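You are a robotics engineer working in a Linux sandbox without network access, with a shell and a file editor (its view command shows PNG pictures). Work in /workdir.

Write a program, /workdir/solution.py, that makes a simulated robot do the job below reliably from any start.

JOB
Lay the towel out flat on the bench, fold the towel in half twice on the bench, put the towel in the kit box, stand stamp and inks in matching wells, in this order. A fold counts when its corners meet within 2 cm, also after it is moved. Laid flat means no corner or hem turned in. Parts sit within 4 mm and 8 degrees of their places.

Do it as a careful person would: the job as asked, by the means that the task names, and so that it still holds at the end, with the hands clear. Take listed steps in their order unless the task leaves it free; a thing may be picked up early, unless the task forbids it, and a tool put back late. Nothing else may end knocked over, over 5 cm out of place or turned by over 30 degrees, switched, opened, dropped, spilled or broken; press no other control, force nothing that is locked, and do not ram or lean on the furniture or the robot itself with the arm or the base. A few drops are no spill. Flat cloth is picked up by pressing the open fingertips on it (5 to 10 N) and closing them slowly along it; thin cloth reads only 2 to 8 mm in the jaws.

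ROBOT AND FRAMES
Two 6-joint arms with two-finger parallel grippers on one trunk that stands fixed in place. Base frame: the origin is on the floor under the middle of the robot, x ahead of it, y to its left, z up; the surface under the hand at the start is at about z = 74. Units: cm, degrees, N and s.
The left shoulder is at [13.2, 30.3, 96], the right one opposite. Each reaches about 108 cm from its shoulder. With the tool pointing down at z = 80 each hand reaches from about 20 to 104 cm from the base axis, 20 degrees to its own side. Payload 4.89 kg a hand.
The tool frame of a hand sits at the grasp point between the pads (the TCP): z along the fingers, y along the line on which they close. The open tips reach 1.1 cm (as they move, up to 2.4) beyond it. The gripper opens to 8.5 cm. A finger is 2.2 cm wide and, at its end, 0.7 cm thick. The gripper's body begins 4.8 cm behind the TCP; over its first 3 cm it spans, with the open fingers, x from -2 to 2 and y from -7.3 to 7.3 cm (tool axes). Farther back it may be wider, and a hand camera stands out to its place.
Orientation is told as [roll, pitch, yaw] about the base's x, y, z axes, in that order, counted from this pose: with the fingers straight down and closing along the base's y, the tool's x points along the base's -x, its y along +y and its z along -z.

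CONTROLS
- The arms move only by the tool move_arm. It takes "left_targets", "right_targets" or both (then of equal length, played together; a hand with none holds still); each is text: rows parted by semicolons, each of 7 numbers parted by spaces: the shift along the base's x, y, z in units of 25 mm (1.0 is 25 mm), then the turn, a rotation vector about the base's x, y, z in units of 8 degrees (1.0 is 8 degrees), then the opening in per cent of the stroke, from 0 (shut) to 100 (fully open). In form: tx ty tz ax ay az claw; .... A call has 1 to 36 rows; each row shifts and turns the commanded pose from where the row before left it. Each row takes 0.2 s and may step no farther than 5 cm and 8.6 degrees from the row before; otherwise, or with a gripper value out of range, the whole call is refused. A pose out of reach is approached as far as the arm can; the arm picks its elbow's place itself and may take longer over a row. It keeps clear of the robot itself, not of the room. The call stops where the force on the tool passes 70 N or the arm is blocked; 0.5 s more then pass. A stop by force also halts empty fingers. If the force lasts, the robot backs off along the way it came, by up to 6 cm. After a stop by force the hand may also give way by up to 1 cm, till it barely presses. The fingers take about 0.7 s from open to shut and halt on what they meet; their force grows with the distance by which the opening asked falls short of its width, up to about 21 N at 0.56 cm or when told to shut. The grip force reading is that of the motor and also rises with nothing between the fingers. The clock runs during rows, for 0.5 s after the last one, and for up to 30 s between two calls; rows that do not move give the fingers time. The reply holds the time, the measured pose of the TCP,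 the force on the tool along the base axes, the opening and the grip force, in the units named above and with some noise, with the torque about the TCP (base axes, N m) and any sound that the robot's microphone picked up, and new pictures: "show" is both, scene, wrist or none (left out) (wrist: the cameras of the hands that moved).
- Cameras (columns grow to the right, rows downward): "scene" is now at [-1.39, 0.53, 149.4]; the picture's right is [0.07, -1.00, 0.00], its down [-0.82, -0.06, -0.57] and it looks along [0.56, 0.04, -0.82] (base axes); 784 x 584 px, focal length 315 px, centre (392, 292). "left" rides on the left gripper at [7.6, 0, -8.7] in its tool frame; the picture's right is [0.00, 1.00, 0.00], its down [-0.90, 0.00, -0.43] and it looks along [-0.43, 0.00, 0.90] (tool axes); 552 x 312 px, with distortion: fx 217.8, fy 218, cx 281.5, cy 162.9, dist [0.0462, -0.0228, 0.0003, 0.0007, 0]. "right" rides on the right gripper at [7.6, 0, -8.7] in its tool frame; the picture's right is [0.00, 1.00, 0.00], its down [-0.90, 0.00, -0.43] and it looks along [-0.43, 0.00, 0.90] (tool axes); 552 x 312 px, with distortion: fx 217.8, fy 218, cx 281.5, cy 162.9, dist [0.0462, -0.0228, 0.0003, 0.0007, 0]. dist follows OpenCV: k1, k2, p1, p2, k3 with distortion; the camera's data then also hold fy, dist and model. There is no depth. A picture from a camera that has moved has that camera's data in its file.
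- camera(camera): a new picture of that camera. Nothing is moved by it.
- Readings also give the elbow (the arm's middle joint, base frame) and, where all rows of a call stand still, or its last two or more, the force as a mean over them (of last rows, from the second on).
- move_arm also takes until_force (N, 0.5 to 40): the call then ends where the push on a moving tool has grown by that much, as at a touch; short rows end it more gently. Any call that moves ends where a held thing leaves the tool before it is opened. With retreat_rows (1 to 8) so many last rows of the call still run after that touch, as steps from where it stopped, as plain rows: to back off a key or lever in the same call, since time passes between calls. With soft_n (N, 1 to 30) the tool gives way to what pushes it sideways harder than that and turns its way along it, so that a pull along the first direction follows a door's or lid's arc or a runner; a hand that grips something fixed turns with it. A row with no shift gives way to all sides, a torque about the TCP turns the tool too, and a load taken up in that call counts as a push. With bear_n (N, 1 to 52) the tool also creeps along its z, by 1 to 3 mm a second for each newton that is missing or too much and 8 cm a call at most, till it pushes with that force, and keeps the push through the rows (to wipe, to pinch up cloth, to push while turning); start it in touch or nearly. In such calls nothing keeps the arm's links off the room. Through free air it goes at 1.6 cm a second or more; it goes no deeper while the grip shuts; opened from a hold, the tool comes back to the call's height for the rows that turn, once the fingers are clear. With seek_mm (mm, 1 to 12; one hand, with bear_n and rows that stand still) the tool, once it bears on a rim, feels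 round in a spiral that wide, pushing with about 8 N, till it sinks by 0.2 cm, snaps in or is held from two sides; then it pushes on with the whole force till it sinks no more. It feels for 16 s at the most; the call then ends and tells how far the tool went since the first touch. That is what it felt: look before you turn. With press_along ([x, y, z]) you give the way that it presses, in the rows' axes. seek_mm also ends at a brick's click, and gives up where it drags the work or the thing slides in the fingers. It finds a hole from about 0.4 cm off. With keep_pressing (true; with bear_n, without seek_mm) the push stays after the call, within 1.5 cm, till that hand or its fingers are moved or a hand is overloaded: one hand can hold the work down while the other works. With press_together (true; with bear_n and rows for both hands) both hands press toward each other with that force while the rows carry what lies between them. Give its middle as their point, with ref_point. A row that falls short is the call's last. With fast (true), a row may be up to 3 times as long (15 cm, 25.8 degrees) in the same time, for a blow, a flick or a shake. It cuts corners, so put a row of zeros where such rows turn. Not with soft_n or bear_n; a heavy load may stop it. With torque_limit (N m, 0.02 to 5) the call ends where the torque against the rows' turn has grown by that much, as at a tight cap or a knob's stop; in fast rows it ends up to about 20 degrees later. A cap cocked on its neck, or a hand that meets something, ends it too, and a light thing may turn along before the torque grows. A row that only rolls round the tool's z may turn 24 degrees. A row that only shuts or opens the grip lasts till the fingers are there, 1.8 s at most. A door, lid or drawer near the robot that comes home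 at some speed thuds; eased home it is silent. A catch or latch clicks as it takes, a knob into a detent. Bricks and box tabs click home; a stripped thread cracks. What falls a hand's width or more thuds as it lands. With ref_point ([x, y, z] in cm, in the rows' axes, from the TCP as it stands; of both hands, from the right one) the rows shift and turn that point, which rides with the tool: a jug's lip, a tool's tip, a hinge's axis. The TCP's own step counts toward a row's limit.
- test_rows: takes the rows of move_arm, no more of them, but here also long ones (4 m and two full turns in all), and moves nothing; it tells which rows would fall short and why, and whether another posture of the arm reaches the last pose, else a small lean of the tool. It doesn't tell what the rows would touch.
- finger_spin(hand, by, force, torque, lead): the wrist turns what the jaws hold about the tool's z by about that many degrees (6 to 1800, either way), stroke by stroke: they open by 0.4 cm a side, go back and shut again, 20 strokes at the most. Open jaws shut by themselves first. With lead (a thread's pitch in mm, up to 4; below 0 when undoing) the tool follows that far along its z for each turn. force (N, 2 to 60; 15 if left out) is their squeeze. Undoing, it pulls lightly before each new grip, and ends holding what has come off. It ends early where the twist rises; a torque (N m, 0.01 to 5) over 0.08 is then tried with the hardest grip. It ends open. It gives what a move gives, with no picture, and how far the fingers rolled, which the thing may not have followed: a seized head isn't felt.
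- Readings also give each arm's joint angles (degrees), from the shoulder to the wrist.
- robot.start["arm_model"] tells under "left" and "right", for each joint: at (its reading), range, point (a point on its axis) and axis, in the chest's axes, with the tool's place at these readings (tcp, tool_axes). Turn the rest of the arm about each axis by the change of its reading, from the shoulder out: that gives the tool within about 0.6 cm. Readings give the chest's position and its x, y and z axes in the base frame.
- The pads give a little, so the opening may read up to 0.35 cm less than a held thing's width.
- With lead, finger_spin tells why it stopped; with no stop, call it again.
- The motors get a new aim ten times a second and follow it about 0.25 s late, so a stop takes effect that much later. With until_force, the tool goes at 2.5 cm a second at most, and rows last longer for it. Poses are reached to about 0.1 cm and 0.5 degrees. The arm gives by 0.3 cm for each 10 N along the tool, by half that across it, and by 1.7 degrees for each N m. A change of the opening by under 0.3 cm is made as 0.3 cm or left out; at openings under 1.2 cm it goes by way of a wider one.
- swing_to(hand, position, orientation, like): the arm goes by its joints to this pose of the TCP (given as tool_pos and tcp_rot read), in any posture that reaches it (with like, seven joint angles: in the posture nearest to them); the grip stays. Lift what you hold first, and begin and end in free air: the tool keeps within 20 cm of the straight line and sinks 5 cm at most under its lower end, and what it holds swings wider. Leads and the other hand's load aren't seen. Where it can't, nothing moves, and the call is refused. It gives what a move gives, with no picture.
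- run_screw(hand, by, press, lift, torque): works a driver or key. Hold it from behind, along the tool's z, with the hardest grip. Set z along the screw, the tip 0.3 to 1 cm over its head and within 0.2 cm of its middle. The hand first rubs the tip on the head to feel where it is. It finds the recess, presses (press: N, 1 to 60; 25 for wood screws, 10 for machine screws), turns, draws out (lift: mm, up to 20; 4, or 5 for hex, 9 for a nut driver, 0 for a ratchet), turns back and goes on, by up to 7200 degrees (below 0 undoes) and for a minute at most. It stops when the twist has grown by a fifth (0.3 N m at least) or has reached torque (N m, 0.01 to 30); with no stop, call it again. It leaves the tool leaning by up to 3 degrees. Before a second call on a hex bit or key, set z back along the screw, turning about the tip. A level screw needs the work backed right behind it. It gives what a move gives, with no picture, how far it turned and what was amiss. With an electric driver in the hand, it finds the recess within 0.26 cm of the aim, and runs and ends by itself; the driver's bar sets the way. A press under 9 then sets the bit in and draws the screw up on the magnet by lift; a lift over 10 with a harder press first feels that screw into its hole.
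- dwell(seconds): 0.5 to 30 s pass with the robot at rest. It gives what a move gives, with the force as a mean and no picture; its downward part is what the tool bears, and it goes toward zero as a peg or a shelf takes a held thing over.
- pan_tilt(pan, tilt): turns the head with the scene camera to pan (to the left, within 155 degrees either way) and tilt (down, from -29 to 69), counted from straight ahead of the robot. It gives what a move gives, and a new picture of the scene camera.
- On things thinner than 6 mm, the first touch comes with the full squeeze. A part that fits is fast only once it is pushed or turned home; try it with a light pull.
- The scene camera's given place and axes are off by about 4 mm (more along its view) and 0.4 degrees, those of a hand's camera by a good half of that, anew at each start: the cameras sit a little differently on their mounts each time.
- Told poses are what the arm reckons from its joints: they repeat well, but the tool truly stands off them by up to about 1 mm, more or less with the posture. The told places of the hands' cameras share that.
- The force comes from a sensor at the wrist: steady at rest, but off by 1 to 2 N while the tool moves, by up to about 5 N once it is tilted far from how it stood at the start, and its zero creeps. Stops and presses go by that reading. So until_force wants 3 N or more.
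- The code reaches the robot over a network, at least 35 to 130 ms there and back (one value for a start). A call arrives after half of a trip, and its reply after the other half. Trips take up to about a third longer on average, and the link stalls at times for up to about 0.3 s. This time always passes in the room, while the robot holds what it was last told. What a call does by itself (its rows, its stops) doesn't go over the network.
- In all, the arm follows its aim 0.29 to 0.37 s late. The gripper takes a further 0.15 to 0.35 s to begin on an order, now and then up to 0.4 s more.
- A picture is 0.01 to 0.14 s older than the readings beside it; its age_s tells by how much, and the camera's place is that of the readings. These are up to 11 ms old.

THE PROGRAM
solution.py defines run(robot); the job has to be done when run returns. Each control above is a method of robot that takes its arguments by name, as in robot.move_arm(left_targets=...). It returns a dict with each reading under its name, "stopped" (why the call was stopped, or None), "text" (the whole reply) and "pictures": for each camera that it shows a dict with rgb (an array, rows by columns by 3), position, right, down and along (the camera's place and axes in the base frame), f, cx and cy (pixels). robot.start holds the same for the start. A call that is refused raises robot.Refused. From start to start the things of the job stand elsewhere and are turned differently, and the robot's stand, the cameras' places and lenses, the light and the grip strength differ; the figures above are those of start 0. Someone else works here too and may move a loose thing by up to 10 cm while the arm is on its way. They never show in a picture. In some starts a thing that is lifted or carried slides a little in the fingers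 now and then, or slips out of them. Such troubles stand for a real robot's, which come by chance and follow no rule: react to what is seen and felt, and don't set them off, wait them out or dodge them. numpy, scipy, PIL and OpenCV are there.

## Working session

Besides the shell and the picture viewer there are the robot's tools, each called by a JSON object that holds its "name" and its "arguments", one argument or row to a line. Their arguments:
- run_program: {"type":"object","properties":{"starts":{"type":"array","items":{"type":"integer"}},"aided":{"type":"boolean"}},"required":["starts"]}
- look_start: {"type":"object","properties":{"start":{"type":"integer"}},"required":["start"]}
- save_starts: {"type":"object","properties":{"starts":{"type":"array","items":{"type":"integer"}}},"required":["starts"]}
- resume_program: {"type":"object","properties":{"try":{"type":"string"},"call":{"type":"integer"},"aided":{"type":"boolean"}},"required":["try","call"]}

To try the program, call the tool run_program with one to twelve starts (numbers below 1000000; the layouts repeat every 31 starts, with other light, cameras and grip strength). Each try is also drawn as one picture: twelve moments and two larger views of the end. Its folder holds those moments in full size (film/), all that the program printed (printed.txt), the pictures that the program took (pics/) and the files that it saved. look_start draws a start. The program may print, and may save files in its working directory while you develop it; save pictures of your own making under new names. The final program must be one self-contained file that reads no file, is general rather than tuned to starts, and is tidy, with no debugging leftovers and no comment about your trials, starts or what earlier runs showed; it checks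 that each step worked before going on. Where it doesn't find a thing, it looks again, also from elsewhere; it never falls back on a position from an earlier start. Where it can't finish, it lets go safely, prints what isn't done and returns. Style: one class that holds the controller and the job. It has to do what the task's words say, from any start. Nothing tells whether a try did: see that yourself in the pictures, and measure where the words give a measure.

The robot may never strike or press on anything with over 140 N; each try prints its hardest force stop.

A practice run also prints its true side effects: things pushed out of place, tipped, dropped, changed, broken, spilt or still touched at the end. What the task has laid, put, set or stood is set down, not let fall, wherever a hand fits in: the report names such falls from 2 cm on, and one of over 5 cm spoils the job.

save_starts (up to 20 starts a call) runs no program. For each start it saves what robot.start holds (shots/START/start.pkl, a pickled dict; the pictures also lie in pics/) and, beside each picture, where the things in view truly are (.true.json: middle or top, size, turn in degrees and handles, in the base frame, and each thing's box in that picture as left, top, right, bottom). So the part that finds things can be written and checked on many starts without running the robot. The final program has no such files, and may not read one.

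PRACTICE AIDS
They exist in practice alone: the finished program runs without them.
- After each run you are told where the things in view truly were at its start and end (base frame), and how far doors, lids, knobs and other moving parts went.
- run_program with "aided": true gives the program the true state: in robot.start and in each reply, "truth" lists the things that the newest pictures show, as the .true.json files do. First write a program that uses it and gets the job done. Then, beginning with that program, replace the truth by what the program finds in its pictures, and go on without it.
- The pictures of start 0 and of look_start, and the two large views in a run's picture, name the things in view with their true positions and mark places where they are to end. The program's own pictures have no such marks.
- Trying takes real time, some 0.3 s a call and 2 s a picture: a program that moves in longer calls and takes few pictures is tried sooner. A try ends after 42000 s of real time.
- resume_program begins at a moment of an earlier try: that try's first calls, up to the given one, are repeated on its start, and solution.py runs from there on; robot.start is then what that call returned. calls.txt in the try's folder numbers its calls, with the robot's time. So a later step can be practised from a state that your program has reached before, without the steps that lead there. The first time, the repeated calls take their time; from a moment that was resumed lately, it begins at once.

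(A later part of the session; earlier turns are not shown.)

View /workdir/tmp/a.png

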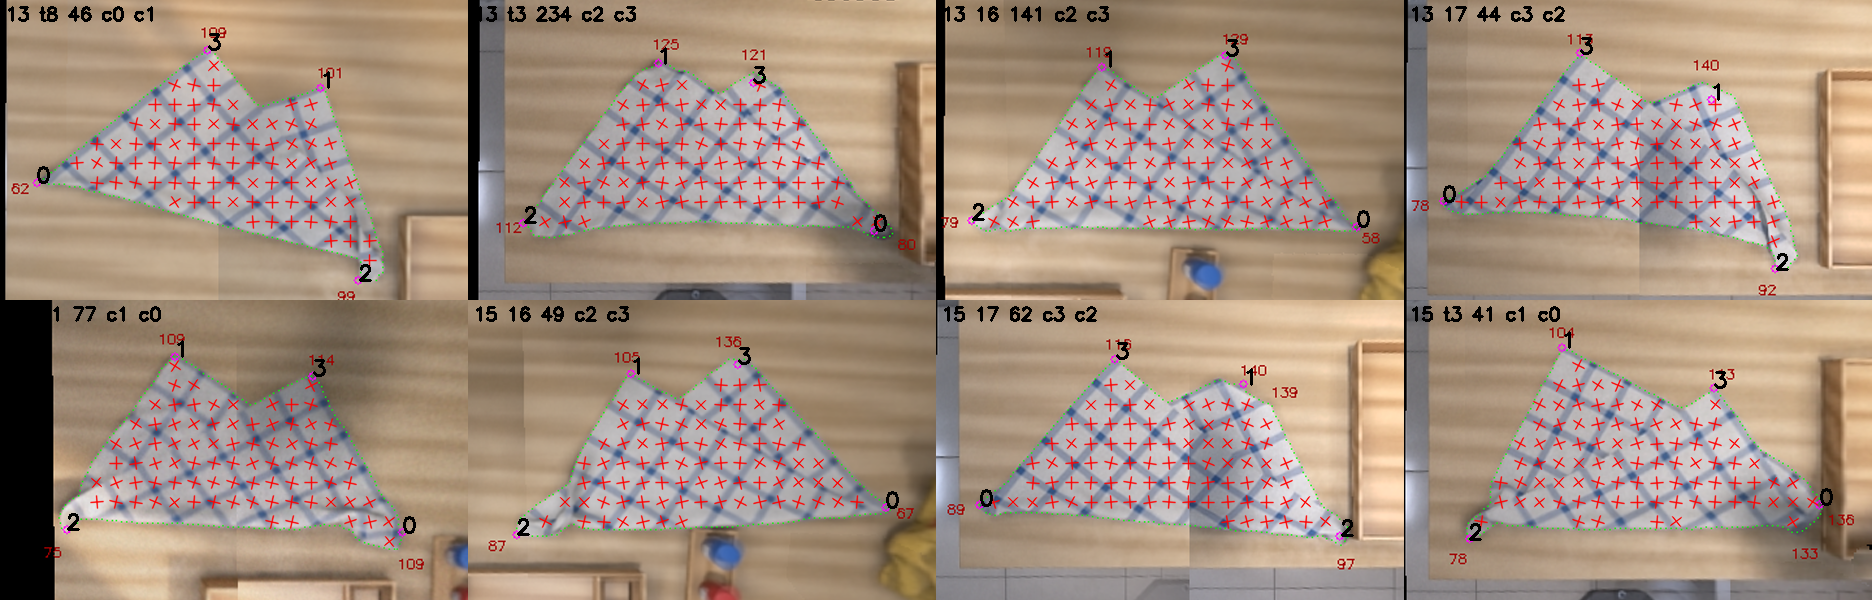

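```bash
cd /workdir && cat > tmp/x.py <<'E'
import sys; sys.path.insert(0,'dev')
from t7 import *; import core
from scipy import ndimage
top={('013_start8',46):'23',('013_start3',234):'01',('013_start16',141):'01',('013_start17',44):'23',('015_start11',77):'23',('015_start16',49):'01',('015_start17',62):'23',('015_start3',41):'23'}
data=[]
for (run,n),t in top.items():
    S={s.n:s for s in replay('runs/'+run)}; ns=[n]
    while ns[-1]-2 in S: ns.append(ns[-1]-2)
    s=S[n]; j=s.j; vars(j).update(pickle.load(open(sorted(glob.glob('runs/'+run+'/ctx*'))[0],'rb')))
    data.append((j,[S[k].p for k in ns],np.array(s.T['towel']['own_corners'])[:,:2],t))
base=core.KitJob.cloth_layers
for chan in('warm','red'):
  for sig,pw in((.15,1),(.15,2),(.3,1),(.5,1),(.3,.5),('h.5',1),('h.35',1)):
    def layers(self,p):
        L=base(self,p)
        if chan=='red': L.rgb[...,2]=np.log(p.rgb[...,0]+10)
        return L
    def weave(self,layers,cell):
        within=cv2.erode(np.uint8(layers[...,0]>0.5),self.disc(round(0.9/cell)))
        if isinstance(sig,str):
            g=lambda o:ndimage.gaussian_filter(layers[...,2],float(sig[1:])/cell,order=o); h=g((2,0))-g((0,2))+2j*g((1,1))
            return within*abs(h)**pw*np.exp(2j*np.angle(h))
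        slope=np.dstack(np.gradient(cv2.GaussianBlur(layers[...,2],(0,0),sig/cell)))@[1,1j]
        return within*abs(slope)**pw*np.exp(4j*np.angle(slope))
    core.KitJob.cloth_layers=layers; core.KitJob.weave_of=weave; o=[]
    for j,P,K,t in data:
        sh=j.silhouette(P,K.mean(0),38,.15); a,b=j.runs_with_weave(sh,K[0],K[1]),j.runs_with_weave(sh,K[2],K[3])
        o.append('%.1f/%.1f'%((a,b) if t=='01' else(b,a)))
    print(chan,sig,pw,*o)
E
python3 tmp/x.py
```

```text
warm 0.15 1 0.8/0.1 0.6/0.0 0.7/0.1 0.7/-0.4 0.4/-0.0 0.8/0.2 0.9/-0.0 0.9/0.3
warm 0.15 2 0.4/0.1 -0.3/0.0 0.4/0.1 0.1/0.1 0.3/-0.1 0.7/0.1 0.2/0.2 0.1/0.2
warm 0.3 1 0.6/0.1 0.3/0.0 0.6/0.0 0.6/-0.3 0.3/-0.0 0.8/0.2 0.8/0.0 0.9/0.3
warm 0.5 1 0.4/0.1 -0.1/0.1 0.4/0.0 0.2/-0.2 0.3/0.2 0.7/0.2 0.4/0.2 0.6/0.4
warm 0.3 0.5 0.8/0.1 0.8/0.0 0.7/0.1 0.7/-0.5 0.4/0.0 0.8/0.2 0.9/-0.0 0.9/0.3
warm h.5 1 0.7/0.2 0.9/-0.0 0.9/0.1 0.7/-0.5 0.3/-0.1 0.8/0.3 0.9/-0.1 0.9/0.3
warm h.35 1 0.8/0.2 0.9/-0.0 0.9/0.1 0.7/-0.5 0.4/-0.1 0.8/0.3 0.9/-0.1 0.9/0.3
red 0.15 1 0.8/0.2 0.9/0.0 0.9/0.1 0.7/-0.5 0.4/-0.1 0.8/0.1 0.9/-0.0 0.9/0.2
red 0.15 2 0.8/0.2 0.8/0.0 0.8/0.0 0.6/-0.4 0.4/-0.1 0.9/0.0 0.9/0.1 0.9/0.2
red 0.3 1 0.8/0.2 0.8/0.0 0.8/0.1 0.7/-0.5 0.4/-0.1 0.8/0.0 0.9/-0.0 0.9/0.2
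red 0.5 1 0.6/0.2 0.4/0.1 0.6/-0.0 0.2/-0.2 0.3/-0.2 0.8/0.0 0.6/0.1 0.8/0.2
red 0.3 0.5 0.8/0.2 0.8/0.0 0.8/0.1 0.7/-0.6 0.4/-0.1 0.8/0.1 0.9/-0.1 0.9/0.2
red h.5 1 0.8/0.2 0.9/-0.0 0.9/0.1 0.7/-0.5 0.4/-0.0 0.8/0.2 0.9/-0.1 0.9/0.3
red h.35 1 0.8/0.2 0.9/-0.0 0.9/0.1 0.7/-0.5 0.4/-0.0 0.8/0.2 0.9/-0.0 0.9/0.3
```

```bash
cd /workdir && python3 - <<'E'
import sys; sys.path.insert(0,'dev'); from ed import *
S='40_towel_see.py'; F='50_towel_hold.py'
sub(S,'''        return SimpleNamespace(**{**vars(picture), "rgb": np.float32(np.dstack([cloth, wood, warmth]))})''',
'''        layers = np.float32(np.dstack([cloth, wood, np.log(picture.rgb[..., 0] + 10)]))
        return SimpleNamespace(**{**vars(picture), "rgb": layers})''')
sub(S,'what surely is, and warmth.','what surely is, and the stripes.')
sub(S,'0.25 / cell))) @','0.2 / cell))) @'); sub(S,'abs(slope) ** 2 *','abs(slope) *')
method(S,'lies_flat','''
    def misfit(self, shape, deep, wide):
        """How far an outline is from a rectangle of this size on the site: in sides, in corners."""
        box = self.box_round(shape)
        if box is None:
            return np.inf, np.inf
        return abs(box.sides - [deep, wide, deep, wide]).max(), max(box.stray, box.missing.max())
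''')
sub(S,'''        strays = [cv2''','''        far_left = (corners - shape.centre) @ (self.site.ahead + 0.6 * self.site.left)
        corners = np.roll(corners, -far_left.argmax(), axis=0)
        strays = [cv2''')
sub(S,"four sides: corners anticlockwise, and its flaws.","sides, anticlockwise from far left, and its flaws.")
method('60_fold.py','corners_of','')
sub(S,'''    def misfit(''','''    def corners_of(self, shape):
        """The corners of the rectangle round an outline, as tips by side and by hand."""
        box, corners = self.box_round(shape), {"near": {}, "far": {}}
        if box is None:
            raise RuntimeError("the towel has lost its shape")
        for rank, (side, hand) in enumerate((("far", "left"), ("near", "left"),
                                             ("near", "right"), ("far", "right"))):
            before, point, after = box.corners[(rank + np.arange(-1, 2)) % 4]
            out = self.unit(self.unit(point - before) + self.unit(point - after))
            corners[side][hand] = SimpleNamespace(point=point, out=out, missing=box.missing[rank])
        return corners

    def misfit(''')
sub('00_head.py','MAX_LEAN = 42.0\n','MAX_LEAN = 42.0                 # at the bench; with more, the forearm comes down on things\n')
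sub('00_head.py','BITE = 2.9                      # how much of a corner a pinch takes in\n','BITES = (2.3, 4.6, 1.8, 5.6)     # how much of a corner a pinch takes in, try after try\n')
sub('10_arm.py','''        along = pose[4:6] @ way
        room = max(np.sqrt(max(along ** 2 + MAX_LEAN ** 2 -''','''        along, most = pose[4:6] @ way, np.clip(MAX_LEAN + pose[2] - BENCH_Z - 2, MAX_LEAN, 76)
        room = max(np.sqrt(max(along ** 2 + most ** 2 -''')
sub('10_arm.py','''        if any(self.room_between({hand: self.leaned(hand, pose), idle: self.pose(idle)}, STROKE) < 6
               for pose in poses):
''','''        room = min(self.room_between({hand: self.leaned(hand, pose), idle: self.pose(idle)}, STROKE)
                   for pose in poses)
        if room < 6 and idle not in self.holding():
''')
sub(F,'bite=BITE):','bite=BITES[0]):'); sub(F,'tip=tip, turn=ends(out)))','tip=tip, ends=ends, turn=ends(out)))')
sub(F,'range(8, 38, 2)','range(8, int(MAX_LEAN), 2)')
method(F,'iron','''
    def touch_down(self, poses, openings):
        """Bring the hands over these poses and lower each until its fingertips rest there."""
        self.opening.update(openings)
        self.travel({hand: self.shifted(pose, z=BENCH_Z + 2.8) for hand, pose in poses.items()},
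                    over=BENCH_Z + 9)
        for hand, pose in poses.items():
            self.move({hand: [self.shifted(pose, z=BENCH_Z - 1.2)]}, step=0.4, ease=1, until_force=3.5)

    def stroke(self, ways, openings, force, before, steps, after):
        """Bear on the cloth and move the jaws, one finger staying put and the other going its way."""
        rows = {}
        for hand, way in ways.items():
            widths = np.pad(np.linspace(self.opening[hand], openings[hand], steps + 1), (before, after), "edge")
            shifts = np.outer(np.diff(widths) / 2 + 0.01 * (-1) ** np.arange(len(widths) - 1), way)
            rows[hand] = [[*shift / 2.5, 0, 0, 0, 0, 100 * width / STROKE]
                          for shift, width in zip(shifts, widths[1:])]
        self.opening.update(openings)
        self.send(rows, bear_n=force)

    def lift(self, hands, by, **options):
        return self.move({hand: [self.pose(hand) + [0, 0, by, 0, 0, 0]] for hand in hands}, **options)

    def stance(self, hand, middle, out, opening):
        """The level stance that is nearest to how the hand is turned now, or None."""
        poses = [pose for pose in self.stances(hand, middle, out, 0.0, opening)
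                 if abs(self.posture(hand, pose).twist) < WRIST_RANGE]
        return min(poses, key=lambda pose: abs(pose[3] - self.pose(hand)[3]), default=None)

    def iron(self, corners):
        """Pin the cloth inside each corner with one finger and stroke the corner out with the other."""
        poses, spans = {}, {}
        for hand, corner in corners.items():
            depth = np.clip(2 * corner.missing + 2, 4.5, 7.5)
            pose = self.stance(hand, corner.point - depth / 2 * corner.out, corner.out, depth)
            if pose is not None:
                poses[hand], spans[hand] = self.shifted(pose, -depth / 2 * corner.out), depth - 0.7
        if poses:
            self.touch_down(poses, dict.fromkeys(poses, 0.0))
            self.stroke({hand: corners[hand].out for hand in poses}, spans, 4, 0, 8, 7)
            self.lift(poses, 9)

    def slide(self, shape, by):
        """Draw the whole towel over the bench, pressing on it near its leading edge."""
        way = self.unit(by)
        edge = max(shape.outline, key=lambda point: self.unit(point - shape.centre) @ way) - 4 * way
        for hand in sorted(HANDS, key=lambda hand: self.gap(edge, self.arms[hand].base)):
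            out = self.leftward(self.unit(edge - self.arms[hand].base[:2]))
            pose = self.stance(hand, edge, out, 2.0)
            if pose is not None and self.headroom(self.shifted(pose, by), 2.0) > 0.5:
                self.touch_down({hand: pose}, {hand: 2.0})
                self.move({hand: [self.shifted(self.pose(hand), by)]}, step=0.8, bear_n=5)
                return self.lift([hand], 9)
        raise RuntimeError("the towel can't be drawn to its place")
''')
method(F,'pinch','''
    def pinch(self, grips):
        """Press the open fingertips on the cloth and shut them, the inner one staying in place."""
        self.touch_down({hand: grip.pose for hand, grip in grips.items()},
                        {hand: grip.opening for hand, grip in grips.items()})
        self.stroke({hand: grip.out for hand, grip in grips.items()}, dict.fromkeys(grips, 0.0), 8, 3, 7, 3)
        self.lift(grips, 1.5, step=1.0)
''')
method(F,'lay_flat','''
    def lay_flat(self):
        """Work on the towel until its outline is the whole rectangle, and give that outline."""
        steps = []
        for _ in range(30):
            shape = self.find_towel()
            sides, corners = self.misfit(shape, TOWEL_SHORT, TOWEL_LONG)
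            astray = self.site.centre - shape.centre
            try:
                if (sides < 9 and np.linalg.norm(astray) > 1.5 and "slide" not in steps[-1:]
                        and not self.in_reach(shape)):
                    steps.append("slide")
                    self.slide(shape, astray)
                elif sides < 1.3 and corners < 1.3 and self.in_reach(shape):
                    return shape
                elif sides < 2.5 and corners < 4.5 and steps[-2:] != ["iron", "iron"]:
                    steps.append("iron")
                    for pair in self.corners_of(shape).values():
                        self.iron({hand: tip for hand, tip in pair.items() if tip.missing > 0.6 or sides > 1})
                else:
                    grips = self.best_pair(shape) if "trail" in (["trail"] + steps)[-9:] else None
                    steps.append("spread" if grips else "trail")
                    self.spread(grips) if grips else self.draw_out(shape)
                    self.towel_near = self.site.centre
            except RuntimeError:
                self.put_down()
        raise RuntimeError("the towel would not lie flat")

    def in_reach(self, shape):
        """Whether an open towel lies clear on the bench, with its far corners ready to be pinched."""
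        return (self.clearance(shape.outline).min() > 0.3 and self.on_bench(shape.outline).min() > 1
                and all(self.plan_pair(shape, self.corners_of(shape)["far"]).values()))
''')
method(F,'draw_out','''
    def draw_out(self, shape):
        """Take the likeliest corner in the left hand and trail the towel out from it."""
        grips = [grip for grip in (self.plan_grip("left", tip) for tip in self.tips_of(shape)) if grip]
        if not grips:
            return self.slide(shape, self.site.centre - shape.centre)
        self.take({"left": min(grips, key=lambda grip: grip.tip.angle / 30 + 0.3 * grip.cost
                               - self.gap(grip.tip.point, shape.centre) / 8 + 2 * self.misses_at(grip.tip))})
        self.trail()
''')
method(F,'take','''
    def take(self, grips):
        """Look closely and pinch, again where a hand gets no firm hold.  Gives the grips made."""
        grips, empty = dict(grips), list(grips)
        for bite in BITES:
            for hand, view in self.close_up({hand: grips[hand] for hand in empty}).items():
                self.misses.append(grips[hand].tip.point)
                grips[hand] = self.plan_grip(hand, self.same_tip(view, grips[hand].tip), grips[hand].ends, bite)
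            if not all(grips.values()):
                break
            self.pinch({hand: grips[hand] for hand in empty})
            empty = [hand for hand in grips if self.width(hand) < (0.155 if bite == BITES[0] else 0.12)]
            if not empty:
                self.misses = []
                return grips
            self.release({hand: grips[hand].out for hand in empty})
        raise RuntimeError("a corner could not be pinched")
''')
method(F,'trail','''
    def trail(self):
        """Let the towel hang from the left hand, then lay it down in a line across the site."""
        def merit(line):
            spans = np.linalg.norm(line - self.arms["left"].base[:2], axis=1)
            return min(2, self.clearance(line[2:-1]).min() - 14, self.clearance(line).min() - 6,
                       self.on_bench(line[:-2]).min() - 13, self.on_bench(line[-1]) - 6,
                       98 - spans[0], 92 - spans[-1]) + 0.25 * self.gap(line[0], line[-1])

        tail, *_, head = max((self.on_site(ahead, left) + np.outer(np.linspace(0, length, 9), self.toward(self.site.angle + turn))
                              for turn in (90, 80, 100, 70, 110, 60, 50) for ahead in (-9, -4, 1, 6)
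                              for left in (-23, -18) for length in (57, 52, 46)), key=merit)
        start = self.pose("left")
        yaw = start[3] + np.clip(self.wrap(self.heading(head - tail) + 90 - start[3], 180), -60, 60)
        yaw = np.clip(yaw, -130, 110)
        high = BENCH_Z + TOWEL_DIAGONAL + 8
        rise = [self.shifted(start, z=high), self.at(tail, high, yaw), self.at(tail, high - 8, yaw)]
        self.make_way("left", [start] + rise)
        self.carry({"left": rise}, step=4.0, ease=6)
        self.carry({"left": [self.at(head, BENCH_Z + 1.5, yaw)]}, step=3.0, ease=5)
        self.release({"left": self.unit(head - tail)})
''')
method(F,'plan_pair','''
    def plan_pair(self, shape, tips):
        """Grips on two tips, with the turn that each hand makes in laying the cloth out."""
        across = self.unit(tips["left"].point - tips["right"].point)
        turn = self.wrap(self.heading(self.site.left) - self.heading(across))
        flipped = (tips["left"].out + tips["right"].out) @ self.leftward(across) < 0
        grips = {}
        for hand, tip in tips.items():
            last = self.heading(across) - 90 + SIDE[hand] * (-45 if flipped else 135)
            grips[hand] = self.plan_grip(
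                hand, tip, lambda out, last=last: turn + self.wrap(last - self.heading(out)))
        return grips
''')
method(F,'best_pair','''
    def doubt(self, shape, first, second):
        """How unlikely two tips are to be the ends of a long hem or, less useful, of a diagonal."""
        span, share = self.gap(first.point, second.point), shape.area / (TOWEL_LONG * TOWEL_SHORT)
        beside = (shape.outline - first.point) @ self.leftward(self.unit(second.point - first.point))
        as_hem = (max(TOWEL_LONG - 4 - span, 3 * (span - TOWEL_LONG - 0.5), 0) / 4
                  + max(min(beside.max(), -beside.min()) - 3, 0) / (16 if share > 0.5 else 6)
                  + 1.6 * (0.7 - self.runs_with_weave(shape, first.point, second.point))
                  + 2 * (share < 0.33))
        as_diagonal = 1.7 + 2 * (share > 0.5) + max(TOWEL_DIAGONAL - 7 - span, 0) / 4
        return min(as_hem, as_diagonal) + sum(0.8 * tip.blunt + 0.2 * self.misses_at(tip)
                                              for tip in (first, second))

    def best_pair(self, shape):
        """Grips on the two most promising tips; on an open towel, rather on the far ones."""
        options = []
        for ends in combinations(self.tips_of(shape), 2):
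            if self.gap(ends[0].point, ends[1].point) > TOWEL_SHORT + 3:
                nearness = (shape.centre - (ends[0].point + ends[1].point) / 2) @ self.site.ahead
                options.append((self.doubt(shape, *ends) + (shape.area > 1200) * nearness / 20, ends))
        best, least = None, 4.5
        for doubt, ends in sorted(options, key=lambda option: option[0]):
            for left, right in permutations(ends):
                if doubt > least or self.unit(left.point - right.point) @ self.site.left < -0.2:
                    continue
                grips = self.plan_pair(shape, {"left": left, "right": right})
                if all(grips.values()) and self.room_between({h: g.pose for h, g in grips.items()}) > 3:
                    cost = doubt + 0.1 * sum(grip.cost for grip in grips.values())
                    if cost < least:
                        best, least = grips, cost
        return best
''')
sub(F,'''    def spread(self, shape, grips):''','''    def spread(self, grips):''')
sub(F,'''        views = self.close_up(grips)
        grips = self.plan_pair(shape, {hand: self.same_tip(views[hand], grips[hand].tip) for hand in HANDS})
        self.take(grips)
        starts''','''        grips = self.take(grips)
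        starts''')
sub(F,"span = self.gap(*starts.values()) - 0.5","span = self.gap(*starts.values()) - 1.5")
sub(F,'''        drop = TOWEL_SHORT - 2 if span < TOWEL_LONG else TOWEL_LONG * TOWEL_SHORT / TOWEL_DIAGONAL
        near = 2 - TOWEL_SHORT / 2
        self.carry({hand: [pose] for hand, pose in abreast(near + drop + 3, drop + 3, span).items()},''','''        drop = TOWEL_SHORT - 1.5 if span < TOWEL_LONG else TOWEL_LONG * TOWEL_SHORT / TOWEL_DIAGONAL
        near = 1.5 - TOWEL_SHORT / 2
        self.carry({hand: [pose] for hand, pose in abreast(near + drop + 3, drop + 3, span).items()},''')
sub(F,'''            paths[hand] = [self.shifted(last, 3 * self.site.ahead, BENCH_Z + 2.2), last]''','''            halfway = self.shifted((self.pose(hand) + last) / 2, -1.5 * self.site.ahead)
            paths[hand] = [halfway, self.shifted(last, 2.5 * self.site.ahead, BENCH_Z + 2.5), last]''')
sub(S,'''    def find_towel(self, near):
        """The whole outline of the towel, from as many pictures as that takes."""
''','''    def find_towel(self):
        """The whole outline of the towel, from as many pictures as that takes."""
        near = self.towel_near
''')
sub(S,'''                if shape is None:
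                    break
                if shape.cut.sum() < 4:
                    return shape
''','''                if shape is None or shape.cut.sum() < 4:
                    break
''')
sub(S,'''            if shape is not None:
                return shape''','''            if shape is not None:
                self.towel_near = shape.centre
                return shape''')
sub('60_fold.py','''        views = self.close_up(self.plan_pair(shape, corners["far"]))
        grips = self.plan_pair(shape, {hand: self.same_tip(views[hand], corners["far"][hand]) for hand in HANDS})
        self.take(grips)
''','''        grips = self.take(self.plan_pair(shape, corners["far"]))
''')
sub('/workdir/dev/harness.py',"'put_down'): traced(name)","'put_down','slide','iron'): traced(name)")
sub('/workdir/dev/harness.py',"        if name in('trail','spread','put_down'): log('>>',name,'done',self.n)","        if name in('trail','spread','put_down','slide','iron'): log('>>',name,'done',self.n)")
sub('/workdir/dev/harness.py',"if b else []))","if b else []),'Z',*([np.array(t['own_corners'])[:,2]-74.1,np.linalg.norm(np.diff(np.array(t['own_corners']+t['own_corners'][:1])[:,:2],axis=0),axis=1)] if t else []))")
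E
cat > dev/sum.sh <<'E'
#!/bin/bash
r=$1; shift; for d in $( [ $# -gt 0 ] && for s in "$@"; do echo runs/${r}_start$s; done || ls -d runs/${r}_start*); do echo -n "== ${d#*start} "; grep -E '^>>|^[A-Za-z]*Error' $d/log.txt | sed -E 's/^>> //; s/SEEN ([0-9]+) area ([0-9]+) .*/@\1:\2/; s/ lean [0-4] sw 0//g; s/^(spread|trail|iron|slide|put_down) done [0-9]+/@\1/; s/^([a-z_]+) FAILED at ([0-9]+) (stopped in row [0-9]+ )?(.{0,42}).*/@[\1 FAIL \2 \4]/' | grep -vE "${SKIP:-XXX}" | cut -c1-140 | tr -s ' ' | sed 's/\[ /[/g; s/ \]/]/g' | awk '/^@/{printf "%s ",substr($0,2); next}{print}'; echo; done
E
cat > dev/w7.py <<'E'
@guarded
def run(j):
    j.survey(); log('>> @site',j.site.centre,j.site.angle)
    shape=j.lay_flat(); log('>> FLAT',j.n)
    def K():
        j.call('camera',camera='scene'); return np.array(j.truth['towel']['own_corners'])
    for bite in (1.0,1.7,2.3,4.2,5.4):
      for side in('near','far'):
        if time.time()-j.t0>1300: return
        k=K(); C=j.corners_of(shape)[side]; idx={h:np.linalg.norm(k[:,:2]-C[h].point,axis=1).argmin() for h in HANDS}
        for h in HANDS: C[h].point=k[idx[h],:2]; C[h].missing=0 if bite<3 else 2.2
        g={h:j.plan_grip(h,C[h],bite=bite) for h in HANDS}
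        if not all(g.values()): continue
        KitJob.pinch(j,g); k1=K(); P={h:j.pose(h) for h in HANDS}; w={h:j.width(h) for h in HANDS}
        if len(j.holding())==2:
            inw=j.site.ahead*(1 if side=='near' else -1)
            j.move({h:[j.shifted(P[h],3*inw,82)] for h in HANDS},step=2)
            j.move({'left':[j.shifted(j.pose('left'),3*j.site.left)]},step=.5,ease=1,until_force=4)
            j.move({h:[j.laying_pose(h,P[h][:2],75,P[h][3],C[h].out)] for h in HANDS},step=2)
        w2={h:j.width(h) for h in HANDS}
        j.release({h:C[h].out for h in HANDS}); k2=K()
        j.iron(C); k3=K()
        for h in HANDS:
            i=idx[h]; d=lambda k:round(j.gap(k[i],k[i-2]),1)
            log('TRIAL',bite,i,round(np.hypot(*g[h].pose[4:6])),round(k[i,2]-74.1,1),w[h],w2[h],round(k1[i,2]-P[h][2],1),d(k),d(k2),d(k3),round(k2[i,2]-74.1,1),round(k3[i,2]-74.1,1))
E
dev/build.sh dev/harness.py dev/w7.py
```

```text
(no output)
```

{"name": "run_program", "arguments": {
  "starts": [1,3,8,0,16,17,5,11],
  "aided": true
}}

```text
start 1: the program ran to its end; ended at 391 s after 196 calls; force stops 0; side effects: none; picture: runs/016_start1/film.png
truly, at the start (base frame, cm): towel middle [75.6, 25.4, 76.8], its own corners [[71.7, 38.5, 74.1], [82.8, 27.7, 74.1], [62.9, 14.8, 74.1], [74.1, 34.4, 78.4]], 15% lying open; bench top [82.3, -29.5, 74.0], turned -90.0 degrees; kit box top [58.8, -21.2, 74.5], turned -90.0 degrees; dot stamp middle [59.9, -47.3, 77.6], turned -177.0 degrees; red ink pot middle [66.5, -47.0, 76.9], turned -87.0 degrees; yellow ink pot middle [53.4, -47.7, 76.9], turned -87.0 degrees; green ink pot middle [46.8, -48.0, 76.9], turned -87.0 degrees; blue ink pot middle [73.1, -46.6, 76.9], turned -87.0 degrees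; ink tray middle [59.9, -47.3, 74.5], turned -87.0 degrees; kit box middle [58.8, -24.5, 75.8], turned -90.0 degrees
truly, at the end (base frame, cm): towel middle [64.1, 17.9, 74.1], its own corners [[45.4, -4.3, 74.1], [49.6, 41.2, 74.1], [83.1, 40.5, 74.1], [79.6, -6.6, 74.7]], 100% lying open; bench top [82.3, -29.5, 74.0], turned -90.0 degrees; kit box top [58.8, -21.2, 74.5], turned -90.0 degrees; dot stamp middle [59.9, -47.3, 77.6], turned -177.0 degrees; red ink pot middle [66.5, -47.0, 76.9], turned -87.0 degrees; yellow ink pot middle [53.4, -47.7, 76.9], turned -87.0 degrees; green ink pot middle [46.8, -48.0, 76.9], turned -87.0 degrees; blue ink pot middle [73.1, -46.6, 76.9], turned -87.0 degrees; kit box middle [58.8, -24.5, 75.8], turned -90.0 degrees

start 3: the program ran to its end; ended at 432 s after 195 calls; force stops 0; side effects: none; picture: runs/016_start3/film.png
truly, at the start (base frame, cm): towel middle [79.0, 38.4, 76.7], its own corners [[74.9, 51.4, 74.1], [85.2, 40.2, 74.1], [67.4, 31.9, 74.1], [78.8, 51.9, 77.3]], 17% lying open; bench top [82.3, -19.5, 74.0], turned -90.0 degrees; kit box top [58.8, -11.2, 74.5], turned -90.0 degrees; dot stamp middle [59.2, -36.7, 77.8], turned 178.0 degrees; red ink pot middle [67.3, -35.8, 76.9], turned -55.0 degrees; yellow ink pot middle [53.2, -38.3, 76.9], turned -82.0 degrees; green ink pot middle [46.7, -39.2, 76.9], turned -82.0 degrees; blue ink pot middle [72.8, -35.6, 76.9], turned -82.0 degrees; ink tray middle [59.8, -37.4, 74.5], turned -82.0 degrees; kit box middle [58.8, -14.5, 75.8], turned -90.0 degrees
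truly, at the end (base frame, cm): towel middle [59.8, 27.3, 74.1], its own corners [[43.4, 51.2, 74.7], [42.7, 5.3, 75.6], [76.3, 3.2, 74.2], [77.1, 49.9, 75.3]], 100% lying open; bench top [82.3, -19.5, 74.0], turned -90.0 degrees; kit box top [58.8, -11.2, 74.5], turned -90.0 degrees; dot stamp middle [59.2, -36.7, 77.8], turned 178.0 degrees; red ink pot middle [67.3, -35.8, 76.9], turned -55.0 degrees; yellow ink pot middle [53.2, -38.3, 76.9], turned -82.0 degrees; green ink pot middle [46.7, -39.2, 76.9], turned -82.0 degrees; blue ink pot middle [72.8, -35.6, 76.9], turned -82.0 degrees; kit box middle [58.8, -14.5, 75.8], turned -90.0 degrees; ink tray middle [59.8, -37.4, 74.5], turned -82.0 degrees

start 8: the program ran to its end; ended at 437 s after 186 calls; force stops 0; side effects: none; picture: runs/016_start8/film.png
truly, at the start (base frame, cm): towel middle [55.6, 36.4, 76.4], its own corners [[50.2, 48.7, 74.1], [60.9, 37.1, 74.1], [44.8, 27.1, 74.1], [58.8, 45.9, 74.1]], 18% lying open; bench top [67.3, -24.5, 74.0], turned -90.0 degrees; kit box top [43.8, -16.2, 74.5], turned -90.0 degrees; dot stamp middle [48.0, -42.9, 77.6], turned -170.0 degrees; red ink pot middle [54.5, -41.7, 76.9], turned -80.0 degrees; yellow ink pot middle [42.3, -42.9, 76.9], turned -169.0 degrees; green ink pot middle [35.0, -45.2, 76.9], turned -80.0 degrees; blue ink pot middle [61.0, -40.5, 76.9], turned -80.0 degrees; ink tray middle [48.0, -42.9, 74.5], turned -80.0 degrees; kit box middle [43.8, -19.5, 75.8], turned -90.0 degrees
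truly, at the end (base frame, cm): towel middle [69.6, 18.2, 74.1], its own corners [[94.7, 33.8, 74.1], [77.2, -9.1, 74.8], [44.7, 2.5, 74.2], [62.3, 46.0, 74.1]], 99% lying open; bench top [67.3, -24.5, 74.0], turned -90.0 degrees; kit box top [43.8, -16.2, 74.5], turned -90.0 degrees; dot stamp middle [48.0, -42.9, 77.6], turned -170.0 degrees; red ink pot middle [54.5, -41.7, 76.9], turned -80.0 degrees; yellow ink pot middle [42.3, -42.9, 76.9], turned -169.0 degrees; green ink pot middle [35.0, -45.2, 76.9], turned -80.0 degrees; blue ink pot middle [61.0, -40.5, 76.9], turned -80.0 degrees; kit box middle [43.8, -19.5, 75.8], turned -90.0 degrees

start 0: the program ran to its end; ended at 452 s after 191 calls; force stops 0; side effects: none; picture: runs/016_start0/film.png
truly, at the start (base frame, cm): towel middle [58.6, 82.1, 76.2], its own corners [[53.9, 94.4, 74.1], [63.9, 83.2, 74.1], [48.6, 74.0, 74.4], [61.6, 92.4, 74.1]], 18% lying open; bench top [67.3, 15.5, 74.0], turned -90.0 degrees; kit box top [43.8, 23.8, 74.5], turned -90.0 degrees; dot stamp middle [47.8, -0.6, 77.6], turned -175.0 degrees; red ink pot middle [54.4, -0.1, 76.9], turned -85.0 degrees; yellow ink pot middle [41.2, -1.1, 76.9], turned -85.0 degrees; green ink pot middle [34.6, -1.6, 76.9], turned -85.0 degrees; blue ink pot middle [60.9, 0.5, 76.9], turned -85.0 degrees; ink tray middle [47.8, -0.6, 74.5], turned -85.0 degrees; kit box middle [43.8, 20.5, 75.8], turned -90.0 degrees
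truly, at the end (base frame, cm): towel middle [82.6, 3.2, 74.1], its own corners [[65.6, 26.9, 75.0], [65.0, -20.2, 74.1], [99.3, -21.3, 74.1], [99.4, 25.3, 76.0]], 99% lying open; bench top [67.3, 15.5, 74.0], turned -90.0 degrees; kit box top [43.8, 23.8, 74.5], turned -90.0 degrees; dot stamp middle [47.8, -0.6, 77.6], turned -175.0 degrees; red ink pot middle [54.4, -0.1, 76.9], turned -85.0 degrees; yellow ink pot middle [41.2, -1.1, 76.9], turned -85.0 degrees; green ink pot middle [34.6, -1.6, 76.9], turned -85.0 degrees; blue ink pot middle [60.9, 0.5, 76.9], turned -85.0 degrees

start 16: the program ran to its end; ended at 413 s after 217 calls; force stops 0; side effects: none; picture: runs/016_start16/film.png
truly, at the start (base frame, cm): towel middle [68.4, 85.1, 77.0], its own corners [[62.0, 96.3, 74.1], [74.4, 87.3, 74.1], [59.4, 74.8, 74.1], [69.8, 95.5, 79.1]], 14% lying open; bench top [72.3, 20.5, 74.0], turned -90.0 degrees; kit box top [48.8, 28.8, 74.5], turned -90.0 degrees; dot stamp middle [53.6, 0.7, 77.6], turned 176.0 degrees; red ink pot middle [60.2, 0.2, 76.9], turned -94.0 degrees; yellow ink pot middle [47.0, 1.2, 76.9], turned -94.0 degrees; green ink pot middle [40.4, 1.6, 76.9], turned -94.0 degrees; blue ink pot middle [66.8, -0.2, 76.9], turned -94.0 degrees; ink tray middle [53.6, 0.7, 74.5], turned -94.0 degrees; kit box middle [48.8, 25.5, 75.8], turned -90.0 degrees
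truly, at the end (base frame, cm): towel middle [89.7, 4.4, 74.1], its own corners [[106.9, -18.8, 74.1], [105.0, 25.8, 74.1], [72.0, 27.9, 74.4], [73.0, -18.7, 75.1]], 98% lying open; bench top [72.3, 20.5, 74.0], turned -90.0 degrees; kit box top [48.8, 28.8, 74.5], turned -90.0 degrees; dot stamp middle [53.6, 0.7, 77.6], turned 176.0 degrees; red ink pot middle [60.2, 0.3, 76.9], turned -94.0 degrees; yellow ink pot middle [47.0, 1.2, 76.9], turned -94.0 degrees; green ink pot middle [40.4, 1.6, 76.9], turned -94.0 degrees; blue ink pot middle [66.7, -0.2, 76.9], turned -94.0 degrees; yellow t-shirt middle [67.0, -37.5, 76.2], its own corners (two of the hem, then the upper outer ends) [[61.9, -39.8, 74.3], [67.4, -36.9, 74.2], [70.2, -43.7, 74.1], [62.6, -26.0, 74.1]], the middle of its top edge [71.5, -34.0, 74.2], 22% lying open

start 17: the program ran to its end; ended at 440 s after 219 calls; force stops 0; side effects: none; picture: runs/016_start17/film.png
truly, at the start (base frame, cm): towel middle [94.3, 36.6, 76.5], its own corners [[89.0, 48.9, 74.2], [100.1, 38.1, 74.1], [84.3, 32.8, 74.1], [95.1, 47.9, 77.5]], 19% lying open; bench top [102.3, -19.5, 74.0], turned -90.0 degrees; kit box top [78.8, -11.2, 74.5], turned -90.0 degrees; dot stamp middle [82.3, -36.9, 77.6], turned 173.0 degrees; red ink pot middle [88.9, -37.7, 76.9], turned -97.0 degrees; yellow ink pot middle [75.8, -36.0, 76.9], turned -97.0 degrees; green ink pot middle [69.3, -35.2, 76.9], turned -97.0 degrees; blue ink pot middle [95.2, -37.4, 76.9], turned -163.0 degrees; ink tray middle [82.3, -36.9, 74.5], turned -97.0 degrees; kit box middle [78.8, -14.5, 75.8], turned -90.0 degrees
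truly, at the end (base frame, cm): towel middle [81.3, 29.6, 74.1], its own corners [[103.1, 48.9, 75.0], [93.0, 4.6, 74.1], [59.3, 9.8, 74.4], [70.4, 55.1, 74.1]], 99% lying open; kit box top [78.8, -11.2, 74.5], turned -90.0 degrees; kit box middle [78.8, -14.5, 75.8], turned -90.0 degrees

start 5: the program ran to its end; ended at 521 s after 220 calls; force stops 0; side effects: none; picture: runs/016_start5/film.png
truly, at the start (base frame, cm): towel middle [82.5, 28.4, 76.5], its own corners [[81.6, 41.9, 74.1], [87.7, 27.5, 74.1], [71.2, 27.6, 74.1], [88.0, 37.8, 74.1]], 20% lying open; bench top [97.3, -34.5, 74.0], turned -90.0 degrees; kit box top [73.8, -26.2, 74.5], turned -90.0 degrees; dot stamp middle [73.4, -54.0, 77.6], turned 179.0 degrees; red ink pot middle [78.7, -53.9, 76.9], turned -12.0 degrees; yellow ink pot middle [66.8, -53.9, 76.9], turned -91.0 degrees; green ink pot middle [60.2, -53.7, 76.9], turned -91.0 degrees; blue ink pot middle [86.6, -54.3, 76.9], turned -91.0 degrees; kit box middle [73.8, -29.5, 75.8], turned -90.0 degrees; ink tray middle [73.4, -54.0, 74.5], turned -91.0 degrees
truly, at the end (base frame, cm): towel middle [75.7, 18.0, 74.1], its own corners [[57.7, 41.0, 74.1], [59.5, -6.0, 74.1], [93.8, -5.4, 74.1], [91.6, 41.6, 74.8]], 100% lying open; bench top [97.3, -34.5, 74.0], turned -90.0 degrees; kit box top [73.8, -26.2, 74.5], turned -90.0 degrees; yellow ink pot middle [66.8, -53.9, 76.9], turned -91.0 degrees; green ink pot middle [60.2, -53.7, 76.9], turned -91.0 degrees; blue ink pot middle [86.6, -54.3, 76.9], turned -91.0 degrees; kit box middle [73.8, -29.5, 75.8], turned -90.0 degrees; gear project board middle [102.2, 2.1, 42.0], turned -90.0 degrees

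start 11: the program ran to its end; ended at 378 s after 185 calls; force stops 0; side effects: none; picture: runs/016_start11/film.png
truly, at the start (base frame, cm): towel middle [51.0, 49.5, 76.4], its own corners [[47.1, 62.4, 74.2], [57.1, 50.6, 74.1], [39.1, 42.3, 74.1], [48.7, 59.0, 77.1]], 17% lying open; bench top [62.3, -9.5, 74.0], turned -90.0 degrees; kit box top [38.8, -1.2, 74.5], turned -90.0 degrees; dot stamp middle [43.6, -28.6, 77.6], turned 178.0 degrees; red ink pot middle [50.6, -30.0, 76.9], turned -94.0 degrees; yellow ink pot middle [37.0, -28.3, 76.9], turned -92.0 degrees; green ink pot middle [30.4, -28.1, 76.9], turned -92.0 degrees; blue ink pot middle [56.8, -29.2, 76.9], turned -92.0 degrees; ink tray middle [43.6, -28.6, 74.5], turned -92.0 degrees; kit box middle [38.8, -4.5, 75.8], turned -90.0 degrees
truly, at the end (base frame, cm): towel middle [76.1, 5.5, 74.1], its own corners [[93.8, 28.5, 74.3], [92.4, -18.1, 75.3], [58.3, -17.6, 74.1], [60.0, 28.3, 74.3]], 100% lying open; bench top [62.3, -9.5, 74.0], turned -90.0 degrees; kit box top [38.8, -1.2, 74.5], turned -90.0 degrees; dot stamp middle [43.6, -28.6, 77.6], turned 178.0 degrees; red ink pot middle [50.6, -30.0, 76.9], turned -94.0 degrees; yellow ink pot middle [37.0, -28.3, 76.9], turned -92.0 degrees; green ink pot middle [30.4, -28.1, 76.9], turned -92.0 degrees; blue ink pot middle [56.8, -29.2, 76.9], turned -92.0 degrees
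```

```bash
cd /workdir; SKIP='^pinch' dev/sum.sh 016; cat runs/016*/log.txt | grep TRIAL | cut -d' ' -f2- > tmp/tr.txt; python3 - <<'E'
import numpy as np
A=np.loadtxt('/workdir/tmp/tr.txt')
for b in np.unique(A[:,0]):
  for par in(0,1):
    a=A[(A[:,0]==b)&(A[:,1]%2==par)]
    print(b,par,len(a),'miss',(a[:,4]<.06).sum(),'lost',((a[:,4]>=.06)&(a[:,5]<.06)).sum(),'w',np.sort(a[:,4]*100).astype(int),'dz %.1f'%np.median(a[:,6]),'diag %.1f %.1f %.1f z %.1f %.1f'%tuple(a[:,7:].mean(0)))
E
```

```text
== 0 site [84. 1.] 0.0 11:20 trail 37:41 spread 55:57 spread 79:88 spread 107:29 trail 131:32 spread 159:56 spread 177:97 iron iron 191:101 FLAT 191

== 1 site [68. 20.] 0.0 11:15 trail 31:36 spread 57:91 spread 81:99 FLAT 81
iron iron iron iron iron iron iron 
== 11 site [79. 7.] 0.0 11:19 trail 36:43 spread 56:56 spread 80:100 FLAT 80
iron iron iron iron iron iron 
== 16 site [89. 3.] 0.0 15:15 trail 41:38 spread 57:98 iron iron 71:100 FLAT 71
iron iron iron iron iron iron iron iron 
== 17 site [83. 29.] -5.0 11:21 trail 25:34 spread 51:56 [spread FAIL 63 (right hand): the held thing left the tool] put_down 72:91 slide 82:97 iron iron 100:100 FLAT 100
iron iron iron iron iron iron iron 
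== 3 site [64. 29.] 0.0 11:19 trail 33:38 spread 49:87 spread 65:94 iron iron 79:95 iron iron 94:96 spread 113:101 FLAT 113
iron iron iron iron iron 
== 5 site [78. 15.] 0.0 11:21 trail 33:31 trail spread 51:40 spread 78:65 spread 105:67 trail 127:42 spread 158:59 spread 177:96 spread 206:98 iron iron 220:104 FLAT 220

== 8 site [74. 20.] -20.0 11:20 trail 34:38 [spread FAIL 46 the towel is not where it was] put_down 51:38 spread 72:55 spread 103:45 spread 134:56 spread 153:96 iron iron 170:99 FLAT 170
iron 
1.0 0 11 miss 10 lost 0 w [ 0  0  0  0  0  0  0  0  0  0 19] dz -1.2 diag 58.3 58.1 58.4 z 0.2 0.3
1.0 1 11 miss 5 lost 0 w [ 0  0  0  0  0  6  8 11 15 16 17] dz -0.2 diag 56.8 56.8 57.1 z 0.6 0.7
1.7 0 10 miss 7 lost 0 w [ 0  0  0  0  0  0  0  8 16 19] dz -1.1 diag 58.4 57.8 58.4 z 0.4 0.3
1.7 1 10 miss 1 lost 0 w [ 0 13 13 15 15 15 17 17 19 23] dz 0.6 diag 57.0 56.9 57.1 z 0.9 1.6
2.3 0 9 miss 2 lost 0 w [ 0  0 13 16 19 19 19 19 20] dz 0.3 diag 58.4 57.7 58.4 z 0.4 0.4
2.3 1 9 miss 0 lost 0 w [13 15 16 16 19 19 19 20 27] dz 0.7 diag 57.1 56.4 56.9 z 0.8 0.6
4.2 0 4 miss 0 lost 0 w [19 19 21 23] dz 0.8 diag 58.5 57.7 58.5 z 0.3 0.1
4.2 1 4 miss 0 lost 0 w [23 26 27 28] dz 0.5 diag 57.2 54.6 56.0 z 0.4 0.2
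```

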